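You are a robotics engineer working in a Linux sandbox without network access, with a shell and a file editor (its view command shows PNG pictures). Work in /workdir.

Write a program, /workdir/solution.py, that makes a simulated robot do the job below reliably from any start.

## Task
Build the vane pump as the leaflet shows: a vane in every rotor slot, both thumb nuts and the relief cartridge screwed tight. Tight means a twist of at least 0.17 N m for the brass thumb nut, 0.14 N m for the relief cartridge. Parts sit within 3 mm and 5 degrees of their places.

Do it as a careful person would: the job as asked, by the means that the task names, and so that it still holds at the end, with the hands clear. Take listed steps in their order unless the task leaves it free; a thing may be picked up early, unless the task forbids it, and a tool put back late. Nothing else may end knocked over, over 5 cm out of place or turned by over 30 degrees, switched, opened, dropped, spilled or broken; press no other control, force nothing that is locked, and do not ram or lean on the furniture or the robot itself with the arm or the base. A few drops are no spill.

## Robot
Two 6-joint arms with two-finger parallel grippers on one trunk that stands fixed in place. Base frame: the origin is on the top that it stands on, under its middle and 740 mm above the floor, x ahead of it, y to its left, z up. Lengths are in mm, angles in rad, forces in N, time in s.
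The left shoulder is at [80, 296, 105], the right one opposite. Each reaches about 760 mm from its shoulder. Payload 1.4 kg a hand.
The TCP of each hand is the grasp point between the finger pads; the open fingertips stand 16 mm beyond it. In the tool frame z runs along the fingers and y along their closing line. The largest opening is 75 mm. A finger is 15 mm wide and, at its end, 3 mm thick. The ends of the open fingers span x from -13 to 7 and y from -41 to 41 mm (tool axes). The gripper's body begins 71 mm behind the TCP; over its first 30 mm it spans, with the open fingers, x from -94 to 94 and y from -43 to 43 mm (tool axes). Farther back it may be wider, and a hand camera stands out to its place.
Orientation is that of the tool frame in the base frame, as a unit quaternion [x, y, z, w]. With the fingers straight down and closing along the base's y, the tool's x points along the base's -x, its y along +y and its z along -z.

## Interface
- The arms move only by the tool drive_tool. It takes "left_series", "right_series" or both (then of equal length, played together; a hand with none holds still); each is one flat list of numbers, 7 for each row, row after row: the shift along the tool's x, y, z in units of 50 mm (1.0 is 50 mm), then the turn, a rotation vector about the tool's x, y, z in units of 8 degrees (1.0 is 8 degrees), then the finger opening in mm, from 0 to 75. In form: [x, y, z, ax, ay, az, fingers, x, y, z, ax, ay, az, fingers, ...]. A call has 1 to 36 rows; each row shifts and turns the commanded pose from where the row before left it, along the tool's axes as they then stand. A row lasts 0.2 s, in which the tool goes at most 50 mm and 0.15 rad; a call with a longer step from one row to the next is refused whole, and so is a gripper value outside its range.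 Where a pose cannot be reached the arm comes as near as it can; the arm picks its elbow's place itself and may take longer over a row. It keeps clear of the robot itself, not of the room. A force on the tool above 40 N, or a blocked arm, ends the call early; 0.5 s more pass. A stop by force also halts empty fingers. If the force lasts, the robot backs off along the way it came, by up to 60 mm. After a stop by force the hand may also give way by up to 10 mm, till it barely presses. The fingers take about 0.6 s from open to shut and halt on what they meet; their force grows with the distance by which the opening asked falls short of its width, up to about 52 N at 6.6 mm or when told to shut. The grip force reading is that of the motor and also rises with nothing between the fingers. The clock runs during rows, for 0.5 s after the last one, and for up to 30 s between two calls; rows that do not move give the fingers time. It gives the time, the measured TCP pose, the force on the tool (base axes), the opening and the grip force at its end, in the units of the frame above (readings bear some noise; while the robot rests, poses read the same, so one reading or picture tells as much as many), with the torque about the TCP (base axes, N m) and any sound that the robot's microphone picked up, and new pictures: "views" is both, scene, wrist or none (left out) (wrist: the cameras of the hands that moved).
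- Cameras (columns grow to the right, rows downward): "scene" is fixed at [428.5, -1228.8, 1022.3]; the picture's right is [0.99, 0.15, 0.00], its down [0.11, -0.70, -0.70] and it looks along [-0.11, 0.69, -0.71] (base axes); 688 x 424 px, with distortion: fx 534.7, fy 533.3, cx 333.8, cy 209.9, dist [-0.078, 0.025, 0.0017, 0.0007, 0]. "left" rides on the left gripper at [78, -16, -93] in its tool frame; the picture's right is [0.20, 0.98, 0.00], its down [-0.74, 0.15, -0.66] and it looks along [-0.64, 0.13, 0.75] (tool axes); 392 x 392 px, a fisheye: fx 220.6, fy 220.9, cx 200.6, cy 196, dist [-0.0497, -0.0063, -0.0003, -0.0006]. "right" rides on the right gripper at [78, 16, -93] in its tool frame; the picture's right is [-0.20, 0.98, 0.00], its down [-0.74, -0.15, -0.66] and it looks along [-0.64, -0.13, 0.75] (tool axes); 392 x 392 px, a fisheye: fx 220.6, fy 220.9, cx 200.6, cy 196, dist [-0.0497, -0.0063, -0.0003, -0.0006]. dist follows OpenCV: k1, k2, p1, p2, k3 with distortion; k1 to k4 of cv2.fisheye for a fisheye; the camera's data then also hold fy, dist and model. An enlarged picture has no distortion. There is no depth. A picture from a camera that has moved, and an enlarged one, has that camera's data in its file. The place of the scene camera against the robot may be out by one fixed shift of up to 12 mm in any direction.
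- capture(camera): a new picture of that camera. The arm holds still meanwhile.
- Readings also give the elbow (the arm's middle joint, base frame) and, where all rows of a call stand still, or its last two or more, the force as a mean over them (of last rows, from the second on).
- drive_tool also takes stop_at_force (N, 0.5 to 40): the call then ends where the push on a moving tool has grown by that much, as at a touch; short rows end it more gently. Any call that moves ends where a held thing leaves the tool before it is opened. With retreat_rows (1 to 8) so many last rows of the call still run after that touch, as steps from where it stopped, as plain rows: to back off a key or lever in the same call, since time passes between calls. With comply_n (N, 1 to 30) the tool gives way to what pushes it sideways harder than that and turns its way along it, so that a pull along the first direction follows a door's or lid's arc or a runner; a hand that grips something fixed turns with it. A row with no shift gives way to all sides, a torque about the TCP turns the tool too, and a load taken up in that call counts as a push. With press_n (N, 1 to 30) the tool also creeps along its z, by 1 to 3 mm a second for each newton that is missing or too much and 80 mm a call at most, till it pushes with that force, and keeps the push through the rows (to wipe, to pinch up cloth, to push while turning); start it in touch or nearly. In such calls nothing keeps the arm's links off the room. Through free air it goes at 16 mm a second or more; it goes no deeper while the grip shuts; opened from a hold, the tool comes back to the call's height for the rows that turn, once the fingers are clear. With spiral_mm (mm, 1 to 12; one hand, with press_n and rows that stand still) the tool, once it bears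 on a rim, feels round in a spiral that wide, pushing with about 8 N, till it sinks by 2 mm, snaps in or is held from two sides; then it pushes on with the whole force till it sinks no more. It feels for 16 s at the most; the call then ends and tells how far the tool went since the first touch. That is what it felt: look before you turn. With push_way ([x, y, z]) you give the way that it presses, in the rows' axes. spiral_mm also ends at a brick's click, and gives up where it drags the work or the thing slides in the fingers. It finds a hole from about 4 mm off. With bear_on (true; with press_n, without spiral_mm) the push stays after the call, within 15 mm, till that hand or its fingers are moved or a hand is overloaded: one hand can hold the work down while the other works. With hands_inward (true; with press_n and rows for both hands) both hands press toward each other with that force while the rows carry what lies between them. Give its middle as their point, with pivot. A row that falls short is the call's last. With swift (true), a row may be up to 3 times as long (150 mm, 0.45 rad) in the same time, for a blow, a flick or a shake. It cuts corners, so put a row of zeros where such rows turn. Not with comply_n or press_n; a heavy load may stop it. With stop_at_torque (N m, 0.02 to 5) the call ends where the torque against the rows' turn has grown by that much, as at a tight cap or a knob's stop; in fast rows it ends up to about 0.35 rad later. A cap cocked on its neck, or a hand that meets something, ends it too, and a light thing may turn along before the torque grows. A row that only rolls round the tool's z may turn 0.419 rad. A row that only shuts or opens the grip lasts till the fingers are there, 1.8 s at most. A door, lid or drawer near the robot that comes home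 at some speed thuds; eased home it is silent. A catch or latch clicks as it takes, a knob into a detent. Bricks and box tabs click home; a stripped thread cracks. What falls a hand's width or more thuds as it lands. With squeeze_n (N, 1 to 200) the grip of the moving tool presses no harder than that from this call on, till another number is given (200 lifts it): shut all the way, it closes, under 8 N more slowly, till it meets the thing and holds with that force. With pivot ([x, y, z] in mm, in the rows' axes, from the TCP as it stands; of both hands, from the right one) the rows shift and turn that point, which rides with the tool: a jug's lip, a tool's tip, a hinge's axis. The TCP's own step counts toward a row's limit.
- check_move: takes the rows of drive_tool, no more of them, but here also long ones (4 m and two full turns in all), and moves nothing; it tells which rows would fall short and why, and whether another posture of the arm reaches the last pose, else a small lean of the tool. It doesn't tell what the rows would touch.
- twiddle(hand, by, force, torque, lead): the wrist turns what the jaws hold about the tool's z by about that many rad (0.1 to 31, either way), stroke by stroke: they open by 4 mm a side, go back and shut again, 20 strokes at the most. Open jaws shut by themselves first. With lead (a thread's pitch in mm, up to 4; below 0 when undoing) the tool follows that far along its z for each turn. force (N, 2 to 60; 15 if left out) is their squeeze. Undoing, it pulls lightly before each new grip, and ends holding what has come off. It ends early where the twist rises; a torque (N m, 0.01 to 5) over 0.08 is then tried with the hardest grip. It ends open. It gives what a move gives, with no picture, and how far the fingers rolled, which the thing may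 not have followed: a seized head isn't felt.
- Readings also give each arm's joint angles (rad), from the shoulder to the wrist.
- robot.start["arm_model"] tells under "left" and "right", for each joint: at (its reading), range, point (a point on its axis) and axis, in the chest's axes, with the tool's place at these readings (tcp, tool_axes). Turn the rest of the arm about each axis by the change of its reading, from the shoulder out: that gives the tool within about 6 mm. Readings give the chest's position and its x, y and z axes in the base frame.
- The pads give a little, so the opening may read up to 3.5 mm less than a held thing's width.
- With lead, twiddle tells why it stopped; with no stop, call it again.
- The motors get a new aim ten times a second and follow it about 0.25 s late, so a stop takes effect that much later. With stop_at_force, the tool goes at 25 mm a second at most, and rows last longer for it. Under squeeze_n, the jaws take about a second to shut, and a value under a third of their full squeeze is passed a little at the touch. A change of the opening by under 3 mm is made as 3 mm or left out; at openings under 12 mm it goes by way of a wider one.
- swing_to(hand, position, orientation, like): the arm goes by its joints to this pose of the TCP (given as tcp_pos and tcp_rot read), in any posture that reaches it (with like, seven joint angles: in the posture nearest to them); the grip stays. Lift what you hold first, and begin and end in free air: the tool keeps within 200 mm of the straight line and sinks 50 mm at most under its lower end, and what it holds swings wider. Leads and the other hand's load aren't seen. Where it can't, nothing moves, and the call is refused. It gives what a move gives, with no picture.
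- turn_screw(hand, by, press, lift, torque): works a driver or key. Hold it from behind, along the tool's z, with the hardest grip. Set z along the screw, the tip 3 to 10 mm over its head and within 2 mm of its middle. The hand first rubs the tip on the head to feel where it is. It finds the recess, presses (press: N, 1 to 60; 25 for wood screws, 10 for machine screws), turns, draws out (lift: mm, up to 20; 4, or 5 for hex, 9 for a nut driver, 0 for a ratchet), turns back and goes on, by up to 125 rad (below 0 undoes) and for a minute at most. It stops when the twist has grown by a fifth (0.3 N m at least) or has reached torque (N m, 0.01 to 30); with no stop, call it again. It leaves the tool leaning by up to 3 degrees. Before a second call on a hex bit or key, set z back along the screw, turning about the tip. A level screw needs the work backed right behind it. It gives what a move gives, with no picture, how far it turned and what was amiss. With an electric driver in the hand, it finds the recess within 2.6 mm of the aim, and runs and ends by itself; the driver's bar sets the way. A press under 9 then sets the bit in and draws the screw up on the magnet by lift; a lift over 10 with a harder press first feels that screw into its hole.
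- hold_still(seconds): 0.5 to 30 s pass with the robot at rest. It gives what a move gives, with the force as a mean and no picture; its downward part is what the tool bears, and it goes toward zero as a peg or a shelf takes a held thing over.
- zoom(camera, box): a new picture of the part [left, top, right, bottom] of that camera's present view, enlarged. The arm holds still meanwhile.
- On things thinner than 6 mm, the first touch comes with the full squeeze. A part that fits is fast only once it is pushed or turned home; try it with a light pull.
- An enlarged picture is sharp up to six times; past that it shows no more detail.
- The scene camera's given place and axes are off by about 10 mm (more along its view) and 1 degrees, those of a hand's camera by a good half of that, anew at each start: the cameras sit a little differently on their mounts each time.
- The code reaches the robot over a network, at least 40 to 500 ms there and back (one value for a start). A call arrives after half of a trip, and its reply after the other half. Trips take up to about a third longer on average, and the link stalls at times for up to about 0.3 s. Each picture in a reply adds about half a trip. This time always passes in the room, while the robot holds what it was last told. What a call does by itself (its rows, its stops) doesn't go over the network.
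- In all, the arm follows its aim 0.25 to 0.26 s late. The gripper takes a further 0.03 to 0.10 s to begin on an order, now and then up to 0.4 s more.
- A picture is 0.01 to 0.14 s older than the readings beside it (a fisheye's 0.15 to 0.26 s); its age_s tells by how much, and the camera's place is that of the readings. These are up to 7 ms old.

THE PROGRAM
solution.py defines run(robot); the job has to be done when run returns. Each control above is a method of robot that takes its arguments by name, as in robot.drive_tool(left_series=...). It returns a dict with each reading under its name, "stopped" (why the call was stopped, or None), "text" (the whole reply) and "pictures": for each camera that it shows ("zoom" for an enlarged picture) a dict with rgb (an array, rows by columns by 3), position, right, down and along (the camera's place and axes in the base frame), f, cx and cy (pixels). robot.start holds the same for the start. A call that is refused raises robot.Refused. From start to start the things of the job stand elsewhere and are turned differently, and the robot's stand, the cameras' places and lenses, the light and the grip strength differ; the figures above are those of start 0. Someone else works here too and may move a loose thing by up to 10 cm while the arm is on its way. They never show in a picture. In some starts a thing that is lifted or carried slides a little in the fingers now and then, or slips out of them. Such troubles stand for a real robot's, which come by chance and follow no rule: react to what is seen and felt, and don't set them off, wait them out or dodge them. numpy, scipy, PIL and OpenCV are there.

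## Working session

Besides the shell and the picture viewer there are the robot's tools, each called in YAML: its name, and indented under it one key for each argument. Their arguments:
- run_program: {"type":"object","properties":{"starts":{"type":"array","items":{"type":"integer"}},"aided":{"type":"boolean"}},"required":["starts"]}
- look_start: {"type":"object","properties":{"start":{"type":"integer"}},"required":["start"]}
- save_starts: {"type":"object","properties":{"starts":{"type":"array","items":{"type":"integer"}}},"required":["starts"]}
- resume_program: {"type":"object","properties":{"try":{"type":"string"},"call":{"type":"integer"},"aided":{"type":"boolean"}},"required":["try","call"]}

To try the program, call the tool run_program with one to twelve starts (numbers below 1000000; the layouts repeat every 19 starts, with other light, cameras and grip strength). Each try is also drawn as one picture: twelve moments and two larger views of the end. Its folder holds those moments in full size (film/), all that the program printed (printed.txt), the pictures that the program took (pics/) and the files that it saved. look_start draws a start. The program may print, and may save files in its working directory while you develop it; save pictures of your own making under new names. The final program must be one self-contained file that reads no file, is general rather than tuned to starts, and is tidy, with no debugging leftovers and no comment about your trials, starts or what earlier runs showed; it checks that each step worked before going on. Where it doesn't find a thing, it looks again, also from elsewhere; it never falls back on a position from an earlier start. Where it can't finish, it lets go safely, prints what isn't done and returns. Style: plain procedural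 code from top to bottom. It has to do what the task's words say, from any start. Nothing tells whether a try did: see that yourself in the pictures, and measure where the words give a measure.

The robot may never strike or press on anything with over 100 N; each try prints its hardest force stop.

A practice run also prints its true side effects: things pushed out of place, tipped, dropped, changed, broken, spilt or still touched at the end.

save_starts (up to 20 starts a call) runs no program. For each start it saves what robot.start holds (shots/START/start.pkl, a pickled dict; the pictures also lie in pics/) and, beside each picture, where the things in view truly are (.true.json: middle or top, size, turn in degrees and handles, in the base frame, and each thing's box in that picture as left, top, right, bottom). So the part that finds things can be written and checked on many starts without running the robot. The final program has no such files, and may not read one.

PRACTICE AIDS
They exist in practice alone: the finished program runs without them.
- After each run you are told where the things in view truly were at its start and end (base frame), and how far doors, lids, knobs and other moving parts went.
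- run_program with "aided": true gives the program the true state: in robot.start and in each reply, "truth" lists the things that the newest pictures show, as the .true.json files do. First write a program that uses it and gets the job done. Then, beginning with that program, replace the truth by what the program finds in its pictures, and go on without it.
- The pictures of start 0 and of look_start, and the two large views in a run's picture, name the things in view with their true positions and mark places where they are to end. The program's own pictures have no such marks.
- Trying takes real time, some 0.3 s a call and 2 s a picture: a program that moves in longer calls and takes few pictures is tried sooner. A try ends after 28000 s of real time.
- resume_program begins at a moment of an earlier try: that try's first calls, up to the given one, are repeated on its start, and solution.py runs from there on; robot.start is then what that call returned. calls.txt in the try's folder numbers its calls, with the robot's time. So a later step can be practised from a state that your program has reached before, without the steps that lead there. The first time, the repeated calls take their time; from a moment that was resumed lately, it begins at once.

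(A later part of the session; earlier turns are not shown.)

```bash
cd /workdir; cat src/e_plan.py
```

```text
# ---------------------------------------------------------------- keeping clear of things
# An arm is taken as a set of balls (x, y, z, radius), and all else as convex solids whose faces
# look along BEARINGS.

BEARINGS = np.vstack([np.c_[circle(cos(a), n), np.full(n, sin(a))]
                      for a, n in ((0, 16), (29.2 * DEG, 8), (60 * DEG, 4), (PI / 2, 1))])
LEVERS = np.array([450, 450, 350, 260, 200, 110])  # how far a rad of each joint moves the hand
MARGIN = 14.
CLUTTER = 30.  # loose things stay below this height


def bounds(points, yaw=0., grow=0.):
    normals = BEARINGS @ rot_z(yaw)[:3, :3].T
    return np.c_[normals, -(points @ normals.T).max(0) - grow]


def level_bounds(z):
    return np.tile([0, 0, 1, -z], (len(BEARINGS), 1))


def balls_between(a, b, radius, n):
    return np.c_[np.linspace(a, b, n), np.full(n, radius)]


def moved_balls(T, balls):
    return np.c_[moved(T, balls[:, :3]), balls[:, 3]]


def ball_gap(a, b):
    return (norm(a[:, None, :3] - b[:, :3], axis=2) - a[:, 3:] - b[:, 3]).min()


def link_balls(frames):
    """Balls for the base and upper arm (the first seven), the forearm and the wrist."""
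    base, shoulder, elbow, pitch, yaw = (F[:3, 3] for F in frames[:5])
    return np.vstack([[*base[:2], 85, 50], balls_between(shoulder, elbow, 46, 6), balls_between(elbow, pitch, 52, 6),
                      balls_between(pitch, yaw, 45, 2)])


def hand_balls(arm, opening, load=None):
    """Balls for the hand at this opening and for the points of its load, in the tool frame."""
    rows = [[x, y, -83, 24] for x in (-76, -54, -32, -10) for y in (-30, 0, 30)]
    rows += [[-44, 0, -122, 38], [-44, 0, -152, 38], [20, 0, -112, 20], [50, 0, -108, 22], [*arm.mount[:3, 3], 26]]
    for z in (14.8, 11, 6, 0, -7, -14, -22, -32, -44, -57):
        front, pad, outer, back = (np.interp(-z, -FINGER[:, 0], column) for column in FINGER.T[1:])
        for s in np.linspace(0, 1, int((front - back) / (4.5 + (16 - z) / 8)) + 2):
            r = max(1.2, (outer - pad) / 2 * (1 - 0.7 * s))
            x = front - r / 2 + s * (back - front + r)
            rows += [[x, side * (opening / 2 + pad + r), z, r] for side in (-1, 1)]
    return np.vstack([rows] + ([] if load is None else [np.c_[load, np.zeros(len(load))]]))


def bulk_points(kind):
    """Points that fill the bulk of a thing."""
    corners = corners_of(kind.shape)
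    ticks = [np.linspace(a, b, int((b - a) / 13) + 2) for a, b in zip(corners.min(0), corners.max(0))]
    points = np.array(list(product(*ticks)))
    points[:, :2] *= kind.radius / norm(points[:, :2], axis=1, keepdims=True).clip(kind.radius)
    return points


def room_for(arm, opening=None, but=(), floor=CLUTTER):
    """What the arm has to keep clear of, apart from the things in but."""
    mast = np.vstack([np.c_[circle(r, x=x), np.full(24, z)] for x, z, r in ((0, 70, 48), (-60, 700, 30), (-300, 700, 30))])
    solids = [level_bounds(floor), bounds(mast)]
    solids += [bounds(np.c_[rectangle(100, 220, *a.base[:2]), np.full(4, 26)]) for a in world.arms]
    for thing in world.things:
        if thing not in but and thing.in_hand is None:
            solids += [bounds(moved(thing.T, corners), yaw_of(thing.T), thing.doubt) for corners in thing.kind.blocks]
    other = other_arm(arm)
    frames = link_poses(other, true_joints(other))
    load = None if arm.held in (None, *but) else moved(arm.held.in_hand, bulk_points(arm.held.kind))
    return Record(planes=np.vstack(solids).astype(np.float32).T,
                  hand=hand_balls(arm, arm.width if opening is None else opening, load),
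                  other=np.r_[link_balls(frames), moved_balls(frames[6], hand_balls(other, other.width)[:17]),
                              [[*moved(frames[6], (-15, y, -20)), 42] for y in (-30, 30)]])


def gaps(arm, q, room):
    """How far the arm at q is from each solid of the room, from the other arm and from itself."""
    frames = link_poses(arm, q)
    links, hand = link_balls(frames), moved_balls(frames[6], room.hand)
    balls = np.r_[links[2:], hand].astype(np.float32)
    depth = (balls[:, :3] @ room.planes[:3] + room.planes[3]).reshape(len(balls), -1, len(BEARINGS)).max(2)
    return np.r_[(depth - balls[:, 3:]).min(0), ball_gap(balls, room.other) - 40, ball_gap(hand, links[:6]) - 5]


def distance(a, b):
    return norm((a - b) * LEVERS)


def way_is_free(arm, a, b, room, ends):
    """Whether the straight way between joint angles keeps the margin, or gains it near the ends."""
    n = int(distance(a, b) / 14) + 2
    for k in sorted(range(n), key=lambda k: -(k & -k)):
        q = a + (b - a) * k / (n - 1)
        need = np.min([gap - 1.5 + 0.15 * max(distance(q, end) - 45, 0) for end, gap in ends], axis=0).clip(None, MARGIN)
        if (gaps(arm, q, room) < need).any():
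            return False
    return True


def raised(arm, q, height):
    """The joint angles that lift the tool so much higher, leaning it outward where they must."""
    T = shift(0, 0, height) @ tool_pose(arm, q)
    outward = rot_z(q[0])
    for lean in np.arange(0, 0.9, 0.05):
        U = shift(*T[:3, 3]) @ outward @ rot_y(-lean) @ outward.T @ shift(*-T[:3, 3]) @ T
        up = joints_for(arm, U)
        if slack(arm, up) > 0:
            return up
    return q


def tucked(swing, roll=0.):
    return np.array([swing, -0.42, 1.82, 1.42, 0, roll])


def route(arm, goal, start=None):
    """Joint angles by way of which the arm gets to the goal, or None."""
    start = true_joints(arm) if start is None else start
    room = room_for(arm)
    ends = [(q, gaps(arm, q, room)) for q in (start, goal)]
    stops = [[q, *(raised(arm, q, h) for h in (25, 55, 100)), tucked(q[0], q[5]), tucked(q[0])] for q in (start, goal)]
    lift = max(tool_pose(arm, q)[2, 3] for q in (start, goal))
    for q, own in zip((start, goal), stops):
        own += [raised(arm, q, lift + h - tool_pose(arm, q)[2, 3]) for h in (0, 25)]
    chance = np.random.default_rng(0)
    known = {}

    def free(a, b):
        key = a.tobytes() + b.tobytes()
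        if key not in known:
            known[key] = way_is_free(arm, a, b, room, ends)
        return known[key]

    for _ in range(4):
        ways = [[start, a, b, goal] for a, b in product(*stops)]
        for way in sorted(ways, key=lambda way: sum(map(distance, way, way[1:]))):
            if free(*way[:2]) and free(*way[2:]) and free(*way[1:3]):
                return [b for a, b in zip(way, way[1:]) if distance(a, b) > 0.5]
        for own in stops:
            guesses = [own[chance.integers(len(own))] + chance.normal(0, [0.3, 0.3, 0.3, 0.3, 0.15, 0.6]) for _ in range(10)]
            own += [q for q in guesses if slack(arm, q) > 0]
    return None


# ---------------------------------------------------------------- moving
# The joints trail their command by their friction, so the command is put ahead by that much.

def load_droop(arm, q):
    """How far the weight of the held thing pulls the joints from their command."""
    if arm.held is None:
        return 0
    frames = link_poses(arm, q)
    return joint_torques(frames, frames[6][:3, 3], -arm.held.kind.weight * UP, 5) / STIFFNESS


def follow(arm, path, grip=None, **options):
    """Moves through a list of true joint angles, a row for each."""
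    aims, last = [], true_joints(arm)
    for q in path:
        arm.heading = np.where(abs(q - last) > 3e-4, np.sign(q - last), arm.heading)
        lead = arm.bias + arm.heading * (arm.friction + BACKLASH)
        aims.append(q - joint_errors(arm, q) - load_droop(arm, q) + lead)
        last = q
    return send(arm, aims, grip, **options)


def travel(arm, goal, grip=None):
    """Moves through free air to the true joint angles goal, and learns how the joints trail."""
    way = None if np.isnan(goal[0]) else route(arm, goal)
    if way is None:
        raise Trouble('the %s arm finds no free way' % arm.name)
    path, last_leg = [true_joints(arm)], np.zeros(6)
    for q in way:
        last_leg = q - path[-1]
        n = int(max(distance(path[-1], q) / 42, abs(last_leg).max() / 0.12)) + 2
        path += [path[-1] + last_leg * sin(PI / 2 * (k + 1) / (n + 1)) ** 2 / sin(PI / 2 * n / (n + 1)) ** 2
                 for k in range(n)]
    follow(arm, path[1:] + [goal], grip)
    if abs(arm.read - arm.aim - load_droop(arm, goal)).max() > 0.06:
        anchor(arm)
        raise Trouble('the %s arm fell short' % arm.name)
    short = (goal - true_joints(arm)).clip(-0.012, 0.012) * (abs(last_leg) > 0.04)
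    arm.bias = arm.bias + 0.12 * short
    arm.friction = (arm.friction + 0.06 * short * arm.heading).clip(0.6 * FRICTION, 1.5 * FRICTION)


def line(arm, T, step=10., grip=None, start=None, **options):
    """Moves the tool straight to T, by so many mm a row."""
    start = hand_pose(arm) if start is None else start
    d = twist(inv(start) @ T)
    n = int(max(norm(d[:3]), 80 * norm(d[3:])) / step) + 1
    path = [joints_for(arm, blend(start, T, k / n)) for k in range(1, n + 1)]
    if np.isnan(path).any():
        raise Trouble('a place is beyond the reach of the %s arm' % arm.name)
    return follow(arm, path + path[-1:], grip, **options)


def nudge(arm, step, boost=0., rows=2):
    """Moves some joints by small true angles and leaves the others slack."""
    heading = np.sign(step)
    arm.heading = np.where(heading, heading, arm.heading)
    lead = heading * (arm.friction * (1 + boost) + BACKLASH) - arm.play * abs(heading)
    rest = arm.read + arm.bias - load_droop(arm, arm.read)
    return send(arm, [rest + lead + step * min(k + 1, rows - 1) / (rows - 1) for k in range(rows)])


JOINT_SETS = [np.flatnonzero(used) for used in product((0, 1), repeat=6) if 0 < sum(used) < 6]


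def settle(arm, goal, point, tolerance, tries=8):
    """Nudges the joints till a point of the tool is where it would be at the true angles goal.

    tolerance is how far it may be off sideways and in height (mm), in tilt and in turn (rad).
    Returns the miss that is left, in tolerances.
    """
    frames = link_poses(arm, goal)
    axes = np.array([F[:3, k] for F, k in zip(frames, AXES)])
    levers = moved(frames[6], point) - [F[:3, 3] for F in frames[:6]]
    J = np.r_[np.cross(axes, levers).T, axes.T] / np.repeat(tolerance, (2, 1, 2, 1))[:, None]
    boost = np.zeros(6)
    for _ in range(tries):
        before = true_joints(arm)
        miss = J @ (goal - before)
        if norm(miss) < 1:
            break
        if norm(miss) > 25:
            raise Trouble('the %s hand is far from where it was sent' % arm.name)
        plans = [(joints, np.linalg.lstsq(J[:, joints], miss, rcond=None)[0]) for joints in JOINT_SETS]
        joints, angles = min(plans, key=lambda p: norm(J[:, p[0]] @ p[1] - miss) ** 2 + norm(J[:, p[0]] * 0.0012) ** 2
                             + (p[1] @ p[1]) * 300)
        step = np.zeros(6)
        step[joints] = angles
        nudge(arm, step, boost * (np.sign(step) == arm.heading))
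        boost = np.where((true_joints(arm) - before) * step < 0.3 * step ** 2, boost + 0.2, 0)
    return norm(J @ (goal - true_joints(arm)))


def set_grip(arm, opening, **options):
    return send(arm, [arm.aim], opening, **options)
```

```bash
cd /workdir; cat src/f_look.py
```

```text
# ---------------------------------------------------------------- taking pictures

def lens_pixels(lens, rays):
    """Where rays (x / z, y / z) fall in a camera's own, distorted picture."""
    K = np.array([[lens['f'], 0, lens['cx']], [0, lens['fy'], lens['cy']], [0, 0, 1]])
    rays = np.array(rays, float).reshape(1, -1, 2)
    if lens['model'] == 'fisheye':
        return cv2.fisheye.distortPoints(rays, K, np.array(lens['dist'], float))[0]
    points = np.c_[rays[0], np.ones(rays.shape[1])]
    return cv2.projectPoints(points, np.zeros(3), np.zeros(3), K, np.array(lens['dist'], float))[0][:, 0]


def lens_rays(lens, pixels):
    K = np.array([[lens['f'], 0, lens['cx']], [0, lens['fy'], lens['cy']], [0, 0, 1]])
    undistort = cv2.fisheye.undistortPoints if lens['model'] == 'fisheye' else cv2.undistortPoints
    return undistort(np.array(pixels, float).reshape(1, -1, 2), K, np.array(lens['dist'], float)).reshape(-1, 2)


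def enlarge(name, lens, camera, points):
    """An enlarged picture of just that part of a camera's view in which the points lie."""
    d = moved(inv(camera), points)
    rays = (d[:, :2] / np.maximum(d[:, 2:], 1)).clip(-1.9, 1.9)
    middle, half = (rays.min(0) + rays.max(0)) / 2, np.maximum(np.ptp(rays, axis=0) / 2, 0.05)
    if lens['model'] == 'fisheye':
        half = half.max()
    wanted = np.r_[middle - half, middle + half]
    last = np.array(lens['rgb'].shape[1::-1]) - 1.
    box = lens_pixels(lens, wanted).ravel()
    for _ in range(40):
        box = np.r_[box[:2].clip(0, last - 20), box[2:].clip(20, last)]
        got = lens_rays(lens, box[[[0, 1], [2, 1], [2, 3], [0, 3]]])
        box = box + 0.6 * lens['f'] * (np.arctan(wanted) - np.arctan(np.r_[got.min(0), got.max(0)]))
    low = box[:2].clip(0, last - 20)
    box = np.r_[low, box[2:].clip(low + 20, last)]
    reply = world.robot.zoom(camera=name, box=[float(x) for x in box])
    return make_view(reply['pictures']['zoom'], camera)


def look(arm, points, hand=None):
    """A picture of the points by the hand's camera; hand is the tool's pose in the points' frame."""
    return enlarge(arm.name, arm.lens, (hand_pose(arm) if hand is None else hand) @ arm.mount, points)


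def box_points(T, size):
    return moved(T, np.array(list(product((-0.5, 0.5), repeat=3))) * size)


def calibrate_mount(arm):
    """Finds where the hand's camera truly sits from the outlines of the fingers at two openings."""
    sights = []
    for opening in (25, 75):
        send(arm, [arm.aim] * 3, grip=opening)
        fingers = fingers_shape(arm.width)
        for y in (0,) if opening < 50 else (-42, 42):
            view = look(arm, box_points(shift(0, y, -5), (10, 55, 60)), np.eye(4))
            sights.append((view, fingers, ()))
    spread = (8, 5, 8, 0.006, 0.006, 0.006)
    along = arm.mount[:3, 2]
    fits = [fit(sights, shift(*(depth * along)), spread, (30, 20, 14, 10, 7, 5, 3, 2, 1.3, 0.9), np.eye(4))
            for depth in (0, 10, -10)]
    best = max(fits, key=lambda f: f.score)
    if best.score > 0.4:
        arm.mount = inv(best.T) @ arm.mount


# ---------------------------------------------------------------- learning the arms' errors
# world.belief holds the pump's x, y and yaw, then nine errors for each arm. Each sight of the pump,
# or of a thing that stands level on the table, corrects it.

ERROR_SPREAD = [0.025] * 6 + [0.0015, 0.003, 0.005]
MODEL_NOISE = np.diag([0.5, 0.5, 0.5, 0.003, 0.003, 0.003]) ** 2


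def pump_pose(belief=None):
    x, y, yaw = (world.belief if belief is None else belief)[:3]
    return shift(x, y) @ rot_z(yaw)


def levelled(T, z=0.):
    return shift(*T[:2, 3], z) @ rot_z(yaw_of(T))


def learn(arm, found, expected, rows=range(6)):
    """Corrects the belief by a fit made from the arm's present pose; expected(belief, T) is where the thing is."""
    in_hand, rows = inv(hand_pose(arm)) @ found.T, list(rows)
    if any(n >= len(rows) and distance(q, arm.read) < 60 for n, q in arm.lessons):
        return True

    def miss(belief):
        T = hand_pose(arm, belief) @ in_hand
        return twist(inv(expected(belief, T)) @ T)[rows]

    belief, P = world.belief, world.belief_cov
    noise = (4 * found.cov + MODEL_NOISE)[np.ix_(rows, rows)]
    for _ in range(3):
        now = miss(belief)
        H = np.array([(miss(belief + 1e-5 * e) - now) / 1e-5 for e in np.eye(len(belief))]).T
        surprise = now + H @ (world.belief - belief)
        weight = inv(H @ P @ H.T + noise)
        belief = world.belief - P @ H.T @ weight @ surprise
    if surprise @ weight @ surprise > 12 * len(rows):
        return False
    world.belief, world.belief_cov = belief, P - P @ H.T @ weight @ H @ P
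    found.T = hand_pose(arm) @ in_hand
    arm.lessons.append((len(rows), arm.read))
    return True


# ---------------------------------------------------------------- looking at things

def new_thing(kind, T, doubt):
    """doubt is how far (mm) the thing may be from T. A thing in a holder has its seat in the holder's frame."""
    thing = Record(kind=kind, T=T, doubt=doubt, rest=T[2, 3], in_hand=None, holder=None, seat=None, fitted=False,
                   seen_by=None)
    world.things.append(thing)
    return thing


def things_of(kind):
    return [thing for thing in world.things if thing.kind.name == kind.name]


def seen_at(arm, thing, T, doubt=0.):
    thing.T, thing.doubt, thing.seen_by = T, doubt, arm
    for other in world.things:
        if other.holder is thing:
            seen_at(arm, other, T @ other.seat, doubt)


def screens_for(arm, thing=None):
    """The shapes that may hide the thing from the hand's camera."""
    hand = hand_pose(arm)
    if arm.held is not None:
        arm.held.T = hand @ arm.held.in_hand
    others = [other for other in world.things if other is not thing and other.kind is not COVER and other.doubt < 12]
    return [placed(hand, fingers_shape(arm.width))] + [
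        placed(shift(0, 0, -2.5 * t.fitted) @ t.T, unmarked(t.kind.shape)) for t in others]


def points_of(thing, grow=0.):
    corners = corners_of(thing.kind.shape)
    return moved(thing.T, np.vstack([corners + grow * way for way in np.r_[np.eye(3), -np.eye(3)]]))


def view_joints(arm, point, away, lean=0., side=0., roll=0.):
    """The joint angles from which the camera sees the point from so far away, if they are free."""
    bearing = np.arctan2(*(point - arm.base)[1::-1])
    in_tool = arm.mount[:3, 3] + away * unit(np.array([-0.5, 0.1 * arm.side, 0.86]))
    T = shift(*point) @ rot_z(bearing) @ rot_y(-lean) @ rot_x(side) @ rot_z(roll) @ DOWN @ shift(*-in_tool)
    q = joints_for(arm, T)
    if slack(arm, q) < 0.01 + arm.doubt / 300 or gaps(arm, q, room_for(arm)).min() < MARGIN:
        return None
    tall = [placed(t.T, unmarked(t.kind.shape)) for t in world.things
            if t.kind is LEAFLET or t.kind is PUMP and norm(point[:2] - t.T[:2, 3]) > 60]
    return None if hidden((T @ arm.mount)[:3, 3], np.array([point]), joined(*tall).solids)[0] else q


def go_to_view(arm, point, away, side=0., rolls=(0, 0.8, -0.8, 1.6, -1.6)):
    """Brings the camera to about so far from the point, as upright as it can. Tells whether it could."""
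    for farther, lean, roll in product((1, 1.2, 1.5, 1.9, 2.4), (0, 0.15, 0.3, 0.5, 0.7), rolls):
        q = view_joints(arm, point, away * farther, lean, side, roll)
        if q is not None and route(arm, q) is not None:
            travel(arm, q)
            return True
    return False


def best_fit(sights, starts, spread, widths=(5, 3, 2, 1.3, 0.9, 0.7)):
    return max((fit(sights, T, spread, widths) for T in starts), key=lambda found: found.score)


def sight_pump(arm):
    """Measures where the pump is against the hand, and learns from it. Tells whether it was seen."""
    pump = world.pump
    pump.T = pump_pose()
    view = look(arm, points_of(pump, 3 + min(pump.doubt + arm.doubt, 25)))
    screens = screens_for(arm, pump)
    sights, T = [(view, PUMP.shape, screens)], pump_pose()
    found = fit(sights, T, (4, 4, 4, 0.03, 0.03, 0.03), (8, 5, 3, 2, 1.3, 0.9, 0.7))
    if found.score < 0.33 or arm.doubt > 3:
        starts = [U for z in (0, -arm.doubt / 3, arm.doubt / 3)
                  for _, U in search(view, PUMP.shape, shift(0, 0, z) @ T, 15 + pump.doubt + arm.doubt,
                                     np.arange(-3, 4) * 2.5 * DEG, 1.5, screens, 1)]
        found = best_fit(sights, starts + [found.T], (10, 10, 15, 0.06, 0.06, 0.06), (14, 10, 7, 5, 3, 2, 1.3, 0.9, 0.7))
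    note('pump', arm, view, found, T)
    if found.score < 0.25 or not learn(arm, found, lambda belief, T: pump_pose(belief)):
        return False
    seen_at(arm, pump, found.T)
    arm.doubt /= 3
    return True


def sight_thing(arm, thing, radius=10., turn=0.1):
    """Measures a thing that stands level on the table or in its holder. Tells whether it is there."""
    kind, T = thing.kind, levelled(thing.T, thing.T[2, 3] if thing.seen_by is arm else thing.rest)
    view = look(arm, points_of(thing, radius))
    screens = screens_for(arm, thing)
    grain = max(0.3, 1.5 * norm(view.T[:3, 3] - T[:3, 3]) / view.f)
    steps = int(min(turn, kind.period / 2) * kind.radius / (2 * grain))
    turns = np.arange(-steps, steps + 1) * 2 * grain / kind.radius
    starts = [U @ spin for _, U in search(view, kind.shape, T, radius, turns, grain, screens, 2) for spin in kind.spins]
    spread = (3, 3, 2.5, 0.1 if kind is LYING_CARTRIDGE else 0.012, 0.012, 0.1)
    found = best_fit([(view, kind.shape, screens)], starts, spread, (7, 5, 3, 2, 1.3, 0.9, 0.7))
    note(kind.name, arm, view, found, thing.T)
    if found.score < 0.22:
        return False
    if kind is LYING_CARTRIDGE:
        found.T = found.T @ rot_x(-np.arctan2(found.T[2, 1], found.T[2, 2]))
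    if thing.rest is not None:
        learn(arm, found, lambda belief, T: levelled(T, thing.rest), (2, 4) if kind.upright else (2, 3, 4))
    seen_at(arm, thing, found.T, max(0., (norm((view.T - T)[:3, 3]) - 220) / 35))
    return True


def lose(thing):
    """Forgets a thing and what it holds, so that it is looked for again."""
    world.things = [other for other in world.things if thing not in (other, other.holder)]
    world.last_seen = thing.T[:3, 3] * [1, 1, 0]
    if thing.holder is not None and thing.holder.kind is HOLDER:
        thing.holder.doubt = 10.


def sight_or_lose(arm, thing, radius, turn=0.1):
    if not sight_thing(arm, thing, radius, turn):
        if not thing.fitted:
            lose(thing)
        raise Trouble('the %s is not where it was' % thing.kind.name)


def holds(arm):
    """Whether the fingers stand as wide as they did on the thing that they took."""
    return abs(arm.width - arm.held.gripped) < min(3., 0.5 * arm.held.gripped)


def sight_held(arm, known=True):
    """Measures how the held thing sits in the fingers.

    If that is known, it is taken to sit as before or to have slid down, unless another pose fits clearly better.
    """
    if not holds(arm):
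        raise Trouble('the %s has slipped out' % arm.held.kind.name)
    thing, hand = arm.held, hand_pose(arm)
    thing.T = hand @ thing.in_hand
    pads = hand @ shift(0, 0, 12) @ rot_y(np.arctan2(-hand[2, 0], -hand[2, 2]))
    view = look(arm, points_of(thing, 5))
    fingers = [placed(hand, fingers_shape(arm.width))]
    sights = [[(view, placed(inv(pads) @ thing.T @ spin, thing.kind.shape), fingers)] for spin in thing.kind.spins]
    widths, spread = (10, 7, 5, 3, 2, 1.3, 0.9, 0.7), (1.5, 0.5, 1.5, 0.015, 0.06, 0.03)
    fits = [(0., best_fit(sight, [pads @ shift(x, 0, x) for x in (0, 1.5, -1.5)], spread, widths)) for sight in sights]
    for sight, z in product(sights if known else (), (0, 2, 4, 6)):
        fits.append((0.06 if z else 0.08, fit(sight, pads @ shift(0, 0, z), (0.1, 0.1, 0.7, 0.002, 0.004, 0.002))))
    if max(found.score for _, found in fits) < 0.3:
        far = [pads @ shift(x, 0, z) @ rot_y(a) for x, z, a in product((-4, 0, 4), (0, 4, 8), (-0.2, 0, 0.2))]
        far += [pads @ rot_z(a) for a in (-0.36, -0.18, 0.18, 0.36)]
        rough = best_fit(sights[0], far, (3, 0.5, 3, 0.06, 0.15, 0.1), (20, 14) + widths)
        fits += [(-0.06, fit(sight, rough.T, spread, widths)) for sight in sights]
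    found = max(fits, key=lambda pair: pair[0] + pair[1].score)[1]
    T = found.T @ inv(pads) @ thing.T
    note('held ' + thing.kind.name, arm, view, Record(T=T, score=found.score, length=found.length), thing.T)
    if found.score < 0.2:
        raise Trouble('the %s does not sit in the fingers as it should' % thing.kind.name)
    thing.T, thing.in_hand = T, inv(hand) @ T


def calibrate_arm(arm):
    """Looks at the pump from several sides."""
    middle = moved(world.pump.T, (20, 0, 40))
    for away, side, roll in ((300, 0, 0), (260, 0, 1.1), (250, 0.2, -1.1), (240, -0.2, 0.3), (235, 0, 1.9), (235, 0, -1.9)):
        q = next((q for lean in (0, 0.15, 0.3, 0.5, 0.7) for far in (1, 1.3)
                  if (q := view_joints(arm, middle, away * far, lean, side, roll)) is not None), None)
        if q is not None and route(arm, q) is not None:
            travel(arm, q)
            sight_pump(arm)
    if arm.doubt > 10:
        raise Trouble('the %s camera does not see the pump' % arm.name)


def note(*_):
    pass
```

```bash
cd /workdir; cat src/g_find.py src/h_hand.py
```

```text
# ---------------------------------------------------------------- finding things

def blobs(mask, least):
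    """The area and middle of each patch of the mask, largest first."""
    _, _, stats, middles = cv2.connectedComponentsWithStats(mask.astype(np.uint8))
    return [(stats[k, 4], middles[k]) for k in np.argsort(-stats[:, 4]) if k and stats[k, 4] > least]


def pumps_in(view, screens):
    """Fits the pump to each blue patch that lies before the robot."""
    centre, grain = np.array([350., 0.]), 4.
    rgb, real = top_view(view, centre, 400, 30, grain)
    r, g, b = np.moveaxis(rgb.astype(float), 2, 0)
    blue = cv2.morphologyEx((real & (b > 1.6 * r + 6) & (b > g)).astype(np.uint8), cv2.MORPH_CLOSE, np.ones((3, 3)))
    places = [centre + middle * grain - 400 for area, middle in blobs(blue, 60) if area < 2500]
    return [best_fit([(view, PUMP.shape, screens)],
                     [T for _, T in search(view, PUMP.shape, shift(*p), 60, np.arange(48) * 7.5 * DEG, 2.5, screens)],
                     (20, 20, 15, 0.04, 0.04, 0.1), (5, 3, 2, 1.3, 0.9)) for p in places[:4]]


def leaflet_in(view, screens, T, radius):
    starts = [U for x in (-radius, radius) for _, U in
              search(view, LEAFLET.shape, T @ shift(x / 2), radius, np.arange(-7, 8) * 3 * DEG, 4., screens)]
    return best_fit([(view, LEAFLET.shape, screens)], starts, (20, 20, 10, 0.02, 0.02, 0.1), (6, 4, 3, 2, 1.5))


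def wide_view(arm):
    camera = hand_pose(arm) @ arm.mount
    return look(arm, moved(camera, np.c_[rectangle(190, 190), np.full(4, 100)]))


def scene_view(points):
    return enlarge('scene', world.scene, camera_pose(world.scene), points)


def find_pump_and_leaflet():
    """Looks over the bench with all three cameras, with the arms drawn in."""
    for ahead in (0, 250, -250):
        sights = []
        for arm in world.arms:
            travel(arm, tucked(np.arctan2(ahead - arm.base[1], 320)))
        for arm in world.arms:
            sights.append((wide_view(arm), screens_for(arm)))
        sights.append((scene_view(box_points(shift(450, ahead, 130), (500, 700, 260))), []))
        pumps = [found for view, screens in sights for found in pumps_in(view, screens) if found.length > 250]
        pump = max(pumps, key=lambda found: found.score, default=None)
        if pump is None or pump.score < 0.26:
            continue
        leaflets = [leaflet_in(view, screens, levelled(pump.T) @ shift(0, 210), 80) for view, screens in sights]
        note('first', sights, pumps, leaflets)
        leaflet = max(leaflets, key=lambda found: found.score * min(found.length / 800, 1))
        if leaflet.score > 0.2:
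            world.belief[:3] = *pump.T[:2, 3], yaw_of(pump.T)
            world.pump = new_thing(PUMP, pump_pose(), 30.)
            world.leaflet = new_thing(LEAFLET, levelled(leaflet.T), 40.)
            return
    raise Trouble('the pump and its leaflet were not found')


def sight_leaflet(arm):
    leaflet = world.leaflet
    travel(arm, survey_joints(np.arctan2(*(leaflet.T[:3, 3] - arm.base)[1::-1]), True))
    view = wide_view(arm)
    found = leaflet_in(view, screens_for(arm, leaflet), leaflet.T, 40)
    note('leaflet', arm, view, found, leaflet.T)
    if found.score > 0.2:
        leaflet.T, leaflet.doubt = levelled(found.T), 10.


# What is looked for on the bench: the kind, how many there are, the least score of its fit, the area
# (mm²) of its patch, and by how much that is redder, bluer and brighter than the bench (as logarithms).
SOUGHT = [(PLATE, 1, 0.3, (1200, 7000), lambda red, blue, light: (red > 0.12) & (blue < -0.12)),
          (NUT, 2, 0.23, (130, 1400), lambda red, blue, light: (red > 0.1) & (blue < -0.17)),
          (LYING_CARTRIDGE, 1, 0.28, (130, 2200), lambda red, blue, light: (red > 0.55) & (blue > -0.2)),
          (HOLDER, 1, 0.39, (5000, 17000), lambda red, blue, light: (red > 0.07) & (blue > -0.2)),
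          (BLOCK, 1, 0.52, (1200, 5000), lambda red, blue, light: (red > 0.07) & (blue > 0.02) & (light > 0.05)),
          (RING, 1, 0.38, (1800, 11000), lambda red, blue, light: (red < 0.3) & (light < -0.5)),
          (ROTOR, 1, 0.36, (600, 4500), lambda red, blue, light: (red > 0.04) & (red < 0.35) & (blue > 0.02) | (light < -0.45)),
          (COVER, 1, 0.37, (1200, 7500), lambda red, blue, light: (blue - red > 0.1) & (light > -0.6))]
BENCH, CELL = 700, 3.5  # the half width of the bench as it is mapped round an arm, and the map's grain


def survey_joints(swing, far):
    return np.array([swing, -0.4, 1.4, 1.42, 0, 0]) if far else tucked(swing)


def missing(kind):
    number = next(number for sought, number, *_ in SOUGHT if sought.name == kind.name)
    return number - len(things_of(kind))


def bench_map(arm, view):
    """The places of the bench as this view shows them from above, their tints, and which of them show."""
    centre = view.T[:2, 3] + 300 * unit(view.T[:2, 2])
    rgb, real = top_view(view, centre, BENCH, 10, CELL)
    ticks = (np.arange(len(real)) - len(real) // 2) * CELL
    places = np.dstack([*np.meshgrid(centre[0] + ticks, centre[1] + ticks), np.full(real.shape, 10.)])
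    real &= (project(view, places)[..., 1] < 0.7 * len(view.rgb)) & (norm(places - view.T[:3, 3], axis=2) < 950)
    real &= np.min([norm(places - a.base, axis=2) for a in world.arms], axis=0) < 850
    tall = [placed(t.T, unmarked(t.kind.shape)) for t in world.things if t.kind in (PUMP, LEAFLET) or t.fitted]
    behind = np.zeros_like(real)
    behind[real] = hidden(view.T[:3, 3], places[real] - 6 * UP, joined(screens_for(arm)[0], *tall).solids)
    real &= cv2.dilate(behind.astype(np.uint8), np.ones((5, 5))) == 0
    filled = np.where(real[..., None], rgb, np.median(rgb[real], axis=0) if real.any() else 0).astype(np.uint8)
    bench = cv2.medianBlur(filled, 61) + 6.
    red, green, blue = np.moveaxis(np.log((filled + 6.) / bench), 2, 0)
    return places, (red - green, blue - green, green), real & (bench[..., 1] > 1.02 * bench[..., ::2].max(2))


def identify(arm, kind, place):
    """Fits a thing of this kind, turned any way, to an enlarged picture of the place."""
    T, radius = shift(*place[:2], kind.rest), 12 + kind.radius / 3
    view = look(arm, box_points(shift(*place), (2 * kind.radius + radius, 2 * kind.radius + radius, 30)))
    screens = screens_for(arm)
    grain = max(kind.radius / 50, 1.5 * norm(view.T[:3, 3] - place) / view.f)
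    turns = np.arange(0, kind.period, 2 * grain / kind.radius)
    starts = [U @ spin for _, U in search(view, kind.shape, T, radius, turns, grain, screens) for spin in kind.spins]
    spread = (5, 5, 3 + arm.doubt / 3, 0.1 if kind.upright else 0.02, 0.02, 0.1)
    found = best_fit([(view, kind.shape, screens)], starts, spread, (7, 5, 3, 2, 1.3, 0.9, 0.7))
    note('? ' + kind.name, arm, view, found, T)
    return view, found


def spot_things(arm):
    """Looks for the missing things from where the arm is."""
    wide = wide_view(arm)
    note('wide', arm, wide, Record(T=np.eye(4), score=0, length=0), np.eye(4))
    places, tints, real = bench_map(arm, wide)
    for kind, _, score, (least, most), has_tint in SOUGHT:
        mask = cv2.morphologyEx((has_tint(*tints) & real).astype(np.uint8), cv2.MORPH_CLOSE, np.ones((3, 3)))
        mask = cv2.morphologyEx(mask, cv2.MORPH_OPEN, np.ones((2, 2)))
        for area, middle in blobs(mask, least / CELL ** 2):
            place = places[round(middle[1]), round(middle[0])]
            taken = any(norm(t.T[:2, 3] - place[:2]) < 0.5 * t.kind.radius + 12 for t in world.things[2:])
            if area * CELL ** 2 > most or taken or not missing(kind):
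                continue
            view, found = identify(arm, kind, place)
            if found.score > score and found.length > 150:
                doubt = 2 + arm.doubt + norm(view.T[:3, 3] - place) / 50
                new_thing(kind, levelled(found.T, kind.rest), doubt)


def survey(arm, kinds):
    """Looks all round till none of these kinds is missing."""
    for far, swing in product((False, True), (0.3, -0.5, -1.3, -2., 1.1)):
        q = survey_joints(arm.side * swing, far)
        if any(map(missing, kinds)) and gaps(arm, q, room_for(arm)).min() > MARGIN and route(arm, q) is not None:
            travel(arm, q)
            spot_things(arm)


def vane_shows(view, T):
    """Whether the picture is dark red where the top of a vane at T would be."""
    uv = project(view, moved(T, list(product((-4, -2, 0, 2, 4), (-0.7, 0, 0.7), (23.5,)))))
    r, g, b = np.median(sample(view.rgb, uv), axis=0)
    note('red', r, g, b)
    return r > 1.18 * g


def count_vanes(arm, holder):
    """Notes the vanes that stand in the holder."""
    view = look(arm, points_of(holder, 20))
    for S in IN_POCKET:
        if vane_shows(view, holder.T @ S):
            vane = new_thing(VANE, holder.T @ S, 0.)
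            vane.holder, vane.seat, vane.rest, vane.seen_by = holder, S, S[2, 3], arm


def prepare(robot):
    world.robot, world.things, world.last_seen, world.scene = robot, [], None, robot.start['pictures']['scene']
    world.belief = np.r_[np.zeros(3), np.tile(np.r_[np.zeros(8), 0.01], 2)]
    world.belief_cov = np.diag(np.r_[40, 40, 0.1, ERROR_SPREAD, ERROR_SPREAD] ** 2)
    world.arms = [new_arm('left', 1, robot.start), new_arm('right', -1, robot.start)]
    take_reading(robot.start)


def ready_arms():
    for arm in world.arms:
        travel(arm, raised(arm, true_joints(arm), 25))
        travel(arm, tucked(arm.read[0]))
        calibrate_mount(arm)


# ---------------------------------------------------------------- taking hold and letting go
# A grasp holds G, the tool's pose in the frame of the thing, the thing's width there, and a price.

HOVER = 45.
TILTS = np.array([0, 10, -10, 20, -20, 28, -28, 35, -35, 40, -40, 44, -44]) * DEG


def opening_for(width, spare):
    return min(75., max(13., width + 2 * spare))


def grasps_of(kind, tilts=TILTS, makeshift=False):
    """Grasps, each with a price for being tilted or off the thing's middle line."""
    grips = kind.makeshift if makeshift else [(0, turn, kind.width) for turn in kind.turns]
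    return [Record(G=shift(x, 0, kind.tip + 5.7 * abs(sin(tilt))) @ rot_z(turn) @ DOWN @ rot_y(tilt) @ shift(0, 0, -16),
                   price=0.3 * (tilt != 0) + abs(x) / 20 + abs(wrap(turn, PI)) * (kind.turns is FLANKS),
                   width=width, seat=None)
            for (x, turn, width), tilt in product(grips, tilts)]


def strain(arm, poses, least):
    """A price for the postures that these tool poses call for; None if a joint has less than least to spare."""
    price = 0
    for T in poses:
        q = joints_for(arm, T) if T[2, 2] < -0.5 else [np.nan]
        spare = slack(arm, q)
        if spare < least:
            return None
        price = max(price, 0.1 * abs(q[5]) + 6 * max(0, 0.06 - spare) + max(0, 0.7 - q[2]) + 2 * (PI - tilt_of(T)))
    return price


def cheapest(arm, options, spare, but, least):
    """Yields those options in which the arm clears the table, and all else by least, the cheapest first.

    The fingers are open by spare on each side. With least below zero, a joint may be at its stop.
    """
    priced = [(strain(arm, option.poses, 0.012 if least > 0 else -0.008), option) for option in options]
    rooms = {width: room_for(arm, opening_for(width, spare), but, 0) for width in {option.width for option in options}}
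    for price, option in sorted(((p + option.price, option) for p, option in priced if p is not None), key=lambda o: o[0]):
        free = np.min([gaps(arm, joints_for(arm, T), rooms[option.width]) for T in option.poses], axis=0)
        if free[0] > min(least, 0.3) and free[1:].min() > least:
            yield Record(price=price, G=option.G, width=option.width, seat=option.seat)


def takes(arm, thing, T, grasps):
    """Yields the grasps by which the arm can take the thing when it is at T."""
    options = [Record(**vars(g), poses=[T @ g.G, T @ g.G @ shift(0, 0, -15), T @ g.G @ shift(0, 0, -HOVER),
                                        shift(0, 0, 14) @ T @ g.G]) for g in grasps]
    return cheapest(arm, options, 7, [thing, thing.holder], 3)


def puts(arm, thing, seats, rise, grasps, least=0.5):
    """Yields the grasps and seats for which the arm can lower the thing from rise onto the seat."""
    heights = [shift(0, 0, h) for h in np.linspace(thing.kind.drop, rise, 3)]
    options = [Record(G=g.G, price=g.price, width=g.width, seat=seat, poses=[H @ seat @ g.G for H in heights])
               for g, seat in product(grasps, seats)]
    return cheapest(arm, options, 4, [thing] + things_of(HOLDER) * (thing.kind is VANE), least)


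def present_grasp(arm):
    return Record(G=inv(arm.held.in_hand), width=arm.held.gripped + 1, price=0)


def park(arm):
    """Draws the arm in and turns it away from the other."""
    for swing in (0.5, 0.9, 0.1, 1.3):
        q = tucked(arm.side * swing)
        if distance(q, true_joints(arm)) < 25:
            return
        if gaps(arm, q, room_for(arm)).min() > MARGIN and route(arm, q) is not None:
            return travel(arm, q)


def pick(arm, thing, grasp):
    """Takes the thing by the grasp and lifts it."""
    name, G = thing.kind.name, grasp.G
    anchor(arm)
    travel(arm, joints_for(arm, thing.T @ G @ shift(0, 0, -HOVER)), opening_for(grasp.width, 7))
    before = thing.T
    sight_or_lose(arm, thing, 8 + thing.doubt)
    if norm((thing.T - before)[:2, 3]) > 9 and not any(takes(arm, thing, thing.T, [grasp])):
        raise Trouble('the %s lies otherwise than it seemed' % name)
    T = thing.T @ G
    line(arm, T @ shift(0, 0, -22), 12)
    line(arm, shift(0, 0, 2) @ T, 7, start=T @ shift(0, 0, -22))
    sight_or_lose(arm, thing, 4, 0.04)
    T = thing.T @ G
    miss = settle(arm, joints_for(arm, T), (0, 0, 14), (1.3, 0.9, 0.025, 0.025))
    if miss > 3:
        raise Trouble('the fingers did not get round the ' + name)
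    set_grip(arm, 0, squeeze_n=200)
    in_hand = inv(hand_pose(arm)) @ thing.T
    note('picked', name, 'miss %.1f' % miss, twist(in_hand @ G), 'width', arm.width, world.reply[arm.name + '_gripper_force'])
    if abs(arm.width - grasp.width + 1) > min(2 + grasp.width / 12, 0.5 * grasp.width):
        thing.doubt = 15.
        raise Trouble('the fingers did not close on the ' + name)
    arm.held, thing.gripped, thing.in_hand, thing.holder = thing, arm.width, shift(0, -in_hand[1, 3]) @ in_hand, None
    if thing.rest is None:
        line(arm, shift(0, 0, thing.kind.entry + 10) @ T, 5)
    else:
        line(arm, shift(0, 0, 14) @ T, 5)
        line(arm, shift(0, 0, 8) @ T @ shift(0, 0, -HOVER), 15)
    sight_held(arm, known=False)


def release(arm):
    """Notes that the held thing is no longer in the hand, and returns it."""
    thing, arm.held = arm.held, None
    thing.T, thing.in_hand = hand_pose(arm) @ thing.in_hand, None
    return thing


def lift(arm, rise):
    line(arm, tool_pose(arm, raised(arm, true_joints(arm), rise)), 8)


def let_go(arm, rise):
    """Opens the fingers a little and draws them up and away."""
    width = release(arm).gripped + 1
    send(arm, [arm.read + arm.bias])
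    set_grip(arm, opening_for(width, 4))
    lift(arm, rise)


def height_over(arm, seat):
    return (hand_pose(arm) @ arm.held.in_hand)[2, 3] - seat[2, 3]


def dip(arm, depth):
    """Lowers the tool by the shoulder alone, which leaves it in line."""
    reach = norm((hand_pose(arm) - shift(*arm.base))[:2, 3]) - 20
    return nudge(arm, np.array([0, depth / reach, 0, 0, 0, 0]), rows=4)


def dip_till_borne(arm, seat):
    stalls = 0
    while stalls < 2 and (before := height_over(arm, seat)) > -7:
        dip(arm, 6 + 3 * stalls)
        stalls = stalls + 1 if before - height_over(arm, seat) < 2.5 else 0
        note('dip', before, height_over(arm, seat), world.reply[arm.name + '_contact_force'])


def lower_to(arm, seat, height, step=5.):
    """Moves the held thing straight up or down to that height over its seat."""
    tool = seat @ inv(arm.held.in_hand)
    line(arm, shift(0, 0, height) @ tool, step, start=shift(0, 0, height_over(arm, seat)) @ tool)


def carry_over(arm, seat, height):
    arm.held.holder = None
    travel(arm, joints_for(arm, shift(0, 0, height) @ seat @ inv(arm.held.in_hand)))


def line_up(arm, seat, height, gap):
    """Brings the held thing to where a dip by gap leaves it so high over its seat."""
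    T = shift(0, 0, height) @ seat @ inv(arm.held.in_hand)
    q = joints_for(arm, T)
    if slack(arm, q) < -0.015:
        raise Trouble('the seat of the %s is out of reach' % arm.held.kind.name)
    q[1] -= gap / (norm(T[:2, 3] - arm.base[:2]) - 20)
    if distance(q, true_joints(arm)) > 9:
        line(arm, tool_pose(arm, q), 5)
    return settle(arm, q, (arm.held.in_hand @ arm.held.kind.turned)[:3, 3], arm.held.kind.tolerance)


def sight_seat(arm, holder, S):
    """Measures anew where the place S of the holder's frame is."""
    if not (sight_pump(arm) if holder is world.pump else sight_thing(arm, holder, 5)):
        raise Trouble('the %s does not show' % holder.kind.name)
    return holder.T @ S


def offer(arm, holder, S, entry):
    """Lines the held thing up over the holder's seat S and dips it past the height entry. Returns the seat."""
    arm.held.holder, arm.held.seat = holder, S
    for _ in range(4):
        sight_held(arm)
        seat, before = sight_seat(arm, holder, S), arm.read
        miss = line_up(arm, seat, entry, 3.5)
        note('lined', 'miss %.1f' % miss, twist(inv(seat) @ hand_pose(arm) @ arm.held.in_hand), 'moved %.1f' % distance(before, arm.read))
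        if distance(before, arm.read) < 1.5:
            break
    if miss > 4:
        raise Trouble('the %s does not come in line with its seat' % arm.held.kind.name)
    dip(arm, height_over(arm, seat) - entry + 6)
    note('dipped', twist(inv(seat) @ hand_pose(arm) @ arm.held.in_hand), 'entry', entry, world.reply[arm.name + '_contact_force'])
    return seat


def insert(arm, holder, S, entry, depth):
    """Brings the held thing into its seat, from the height entry down to depth.

    Tells whether it has gone in. If not, it is lifted again.
    """
    seat, last = offer(arm, holder, S, entry), entry - 0.5
    while depth + 2.3 < (height := height_over(arm, seat)) < last - 1:
        if entry - depth < 11:
            dip(arm, height - depth + 1.5)
        else:
            lower_to(arm, seat, max(height - 15, depth - 1.5))
        note('lowered', twist(inv(seat) @ hand_pose(arm) @ arm.held.in_hand), world.reply[arm.name + '_contact_force'])
        last = height
    if height > depth + 2.3:
        lower_to(arm, seat, entry + 9)
    return height <= depth + 2.3


def set_down(arm, seat):
    """Puts the held thing on the table, or a vane into a pocket of the holder."""
    thing = arm.held
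    carry_over(arm, seat, 30)
    if thing.kind is VANE:
        holder = things_of(HOLDER)[0]
        S = inv(holder.T) @ seat
        if not any(insert(arm, holder, S, 8, 0) for _ in range(3)):
            raise Trouble('the vane does not go into a pocket')
    else:
        sight_held(arm)
        lower_to(arm, seat, 8, 8)
        dip_till_borne(arm, seat)
    note('set down', twist(inv(seat) @ hand_pose(arm) @ thing.in_hand))
    let_go(arm, 30)
    thing.rest, thing.doubt, thing.seen_by = seat[2, 3], 3., arm


def free_seats(arm, thing):
    """Yields, for each free place that is well within this arm's reach, the ways the thing may stand there."""
    if thing.kind is VANE:
        for holder, S in product(things_of(HOLDER), IN_POCKET):
            if all(norm((holder.T @ S - vane.T)[:3, 3]) > 15 or vane is arm.held for vane in things_of(VANE)):
                yield [holder.T @ S, holder.T @ S @ rot_z(PI)]
        return
    planes = room_for(arm, but=[thing]).planes
    for r, a in product((300, 260, 340, 220, 380, 420), np.arange(80, -50, -10) * DEG):
        spot = np.r_[arm.base[:2] + r * np.array([cos(a), -arm.side * sin(a)]), thing.kind.rest]
        if (spot @ planes[:3] + planes[3]).reshape(-1, len(BEARINGS)).max(1)[1:].min() > thing.kind.radius + 25:
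            yield [shift(*spot) @ rot_z(yaw) for yaw in np.arange(0, 2 * PI, PI / 4 if thing.kind.period < PI else PI / 8)]


def put_back(arm):
    """Sets the held thing down at a free place nearby."""
    thing, here = arm.held, hand_pose(arm)[:2, 3]
    for seats in sorted(free_seats(arm, thing), key=lambda seats: norm(seats[0][:2, 3] - here)):
        for put in puts(arm, thing, seats, 30, [present_grasp(arm)], -1):
            if route(arm, joints_for(arm, shift(0, 0, 30) @ put.seat @ put.G)) is not None:
                return set_down(arm, put.seat)
    raise Trouble('there is no place to put the %s down' % thing.kind.name)
```

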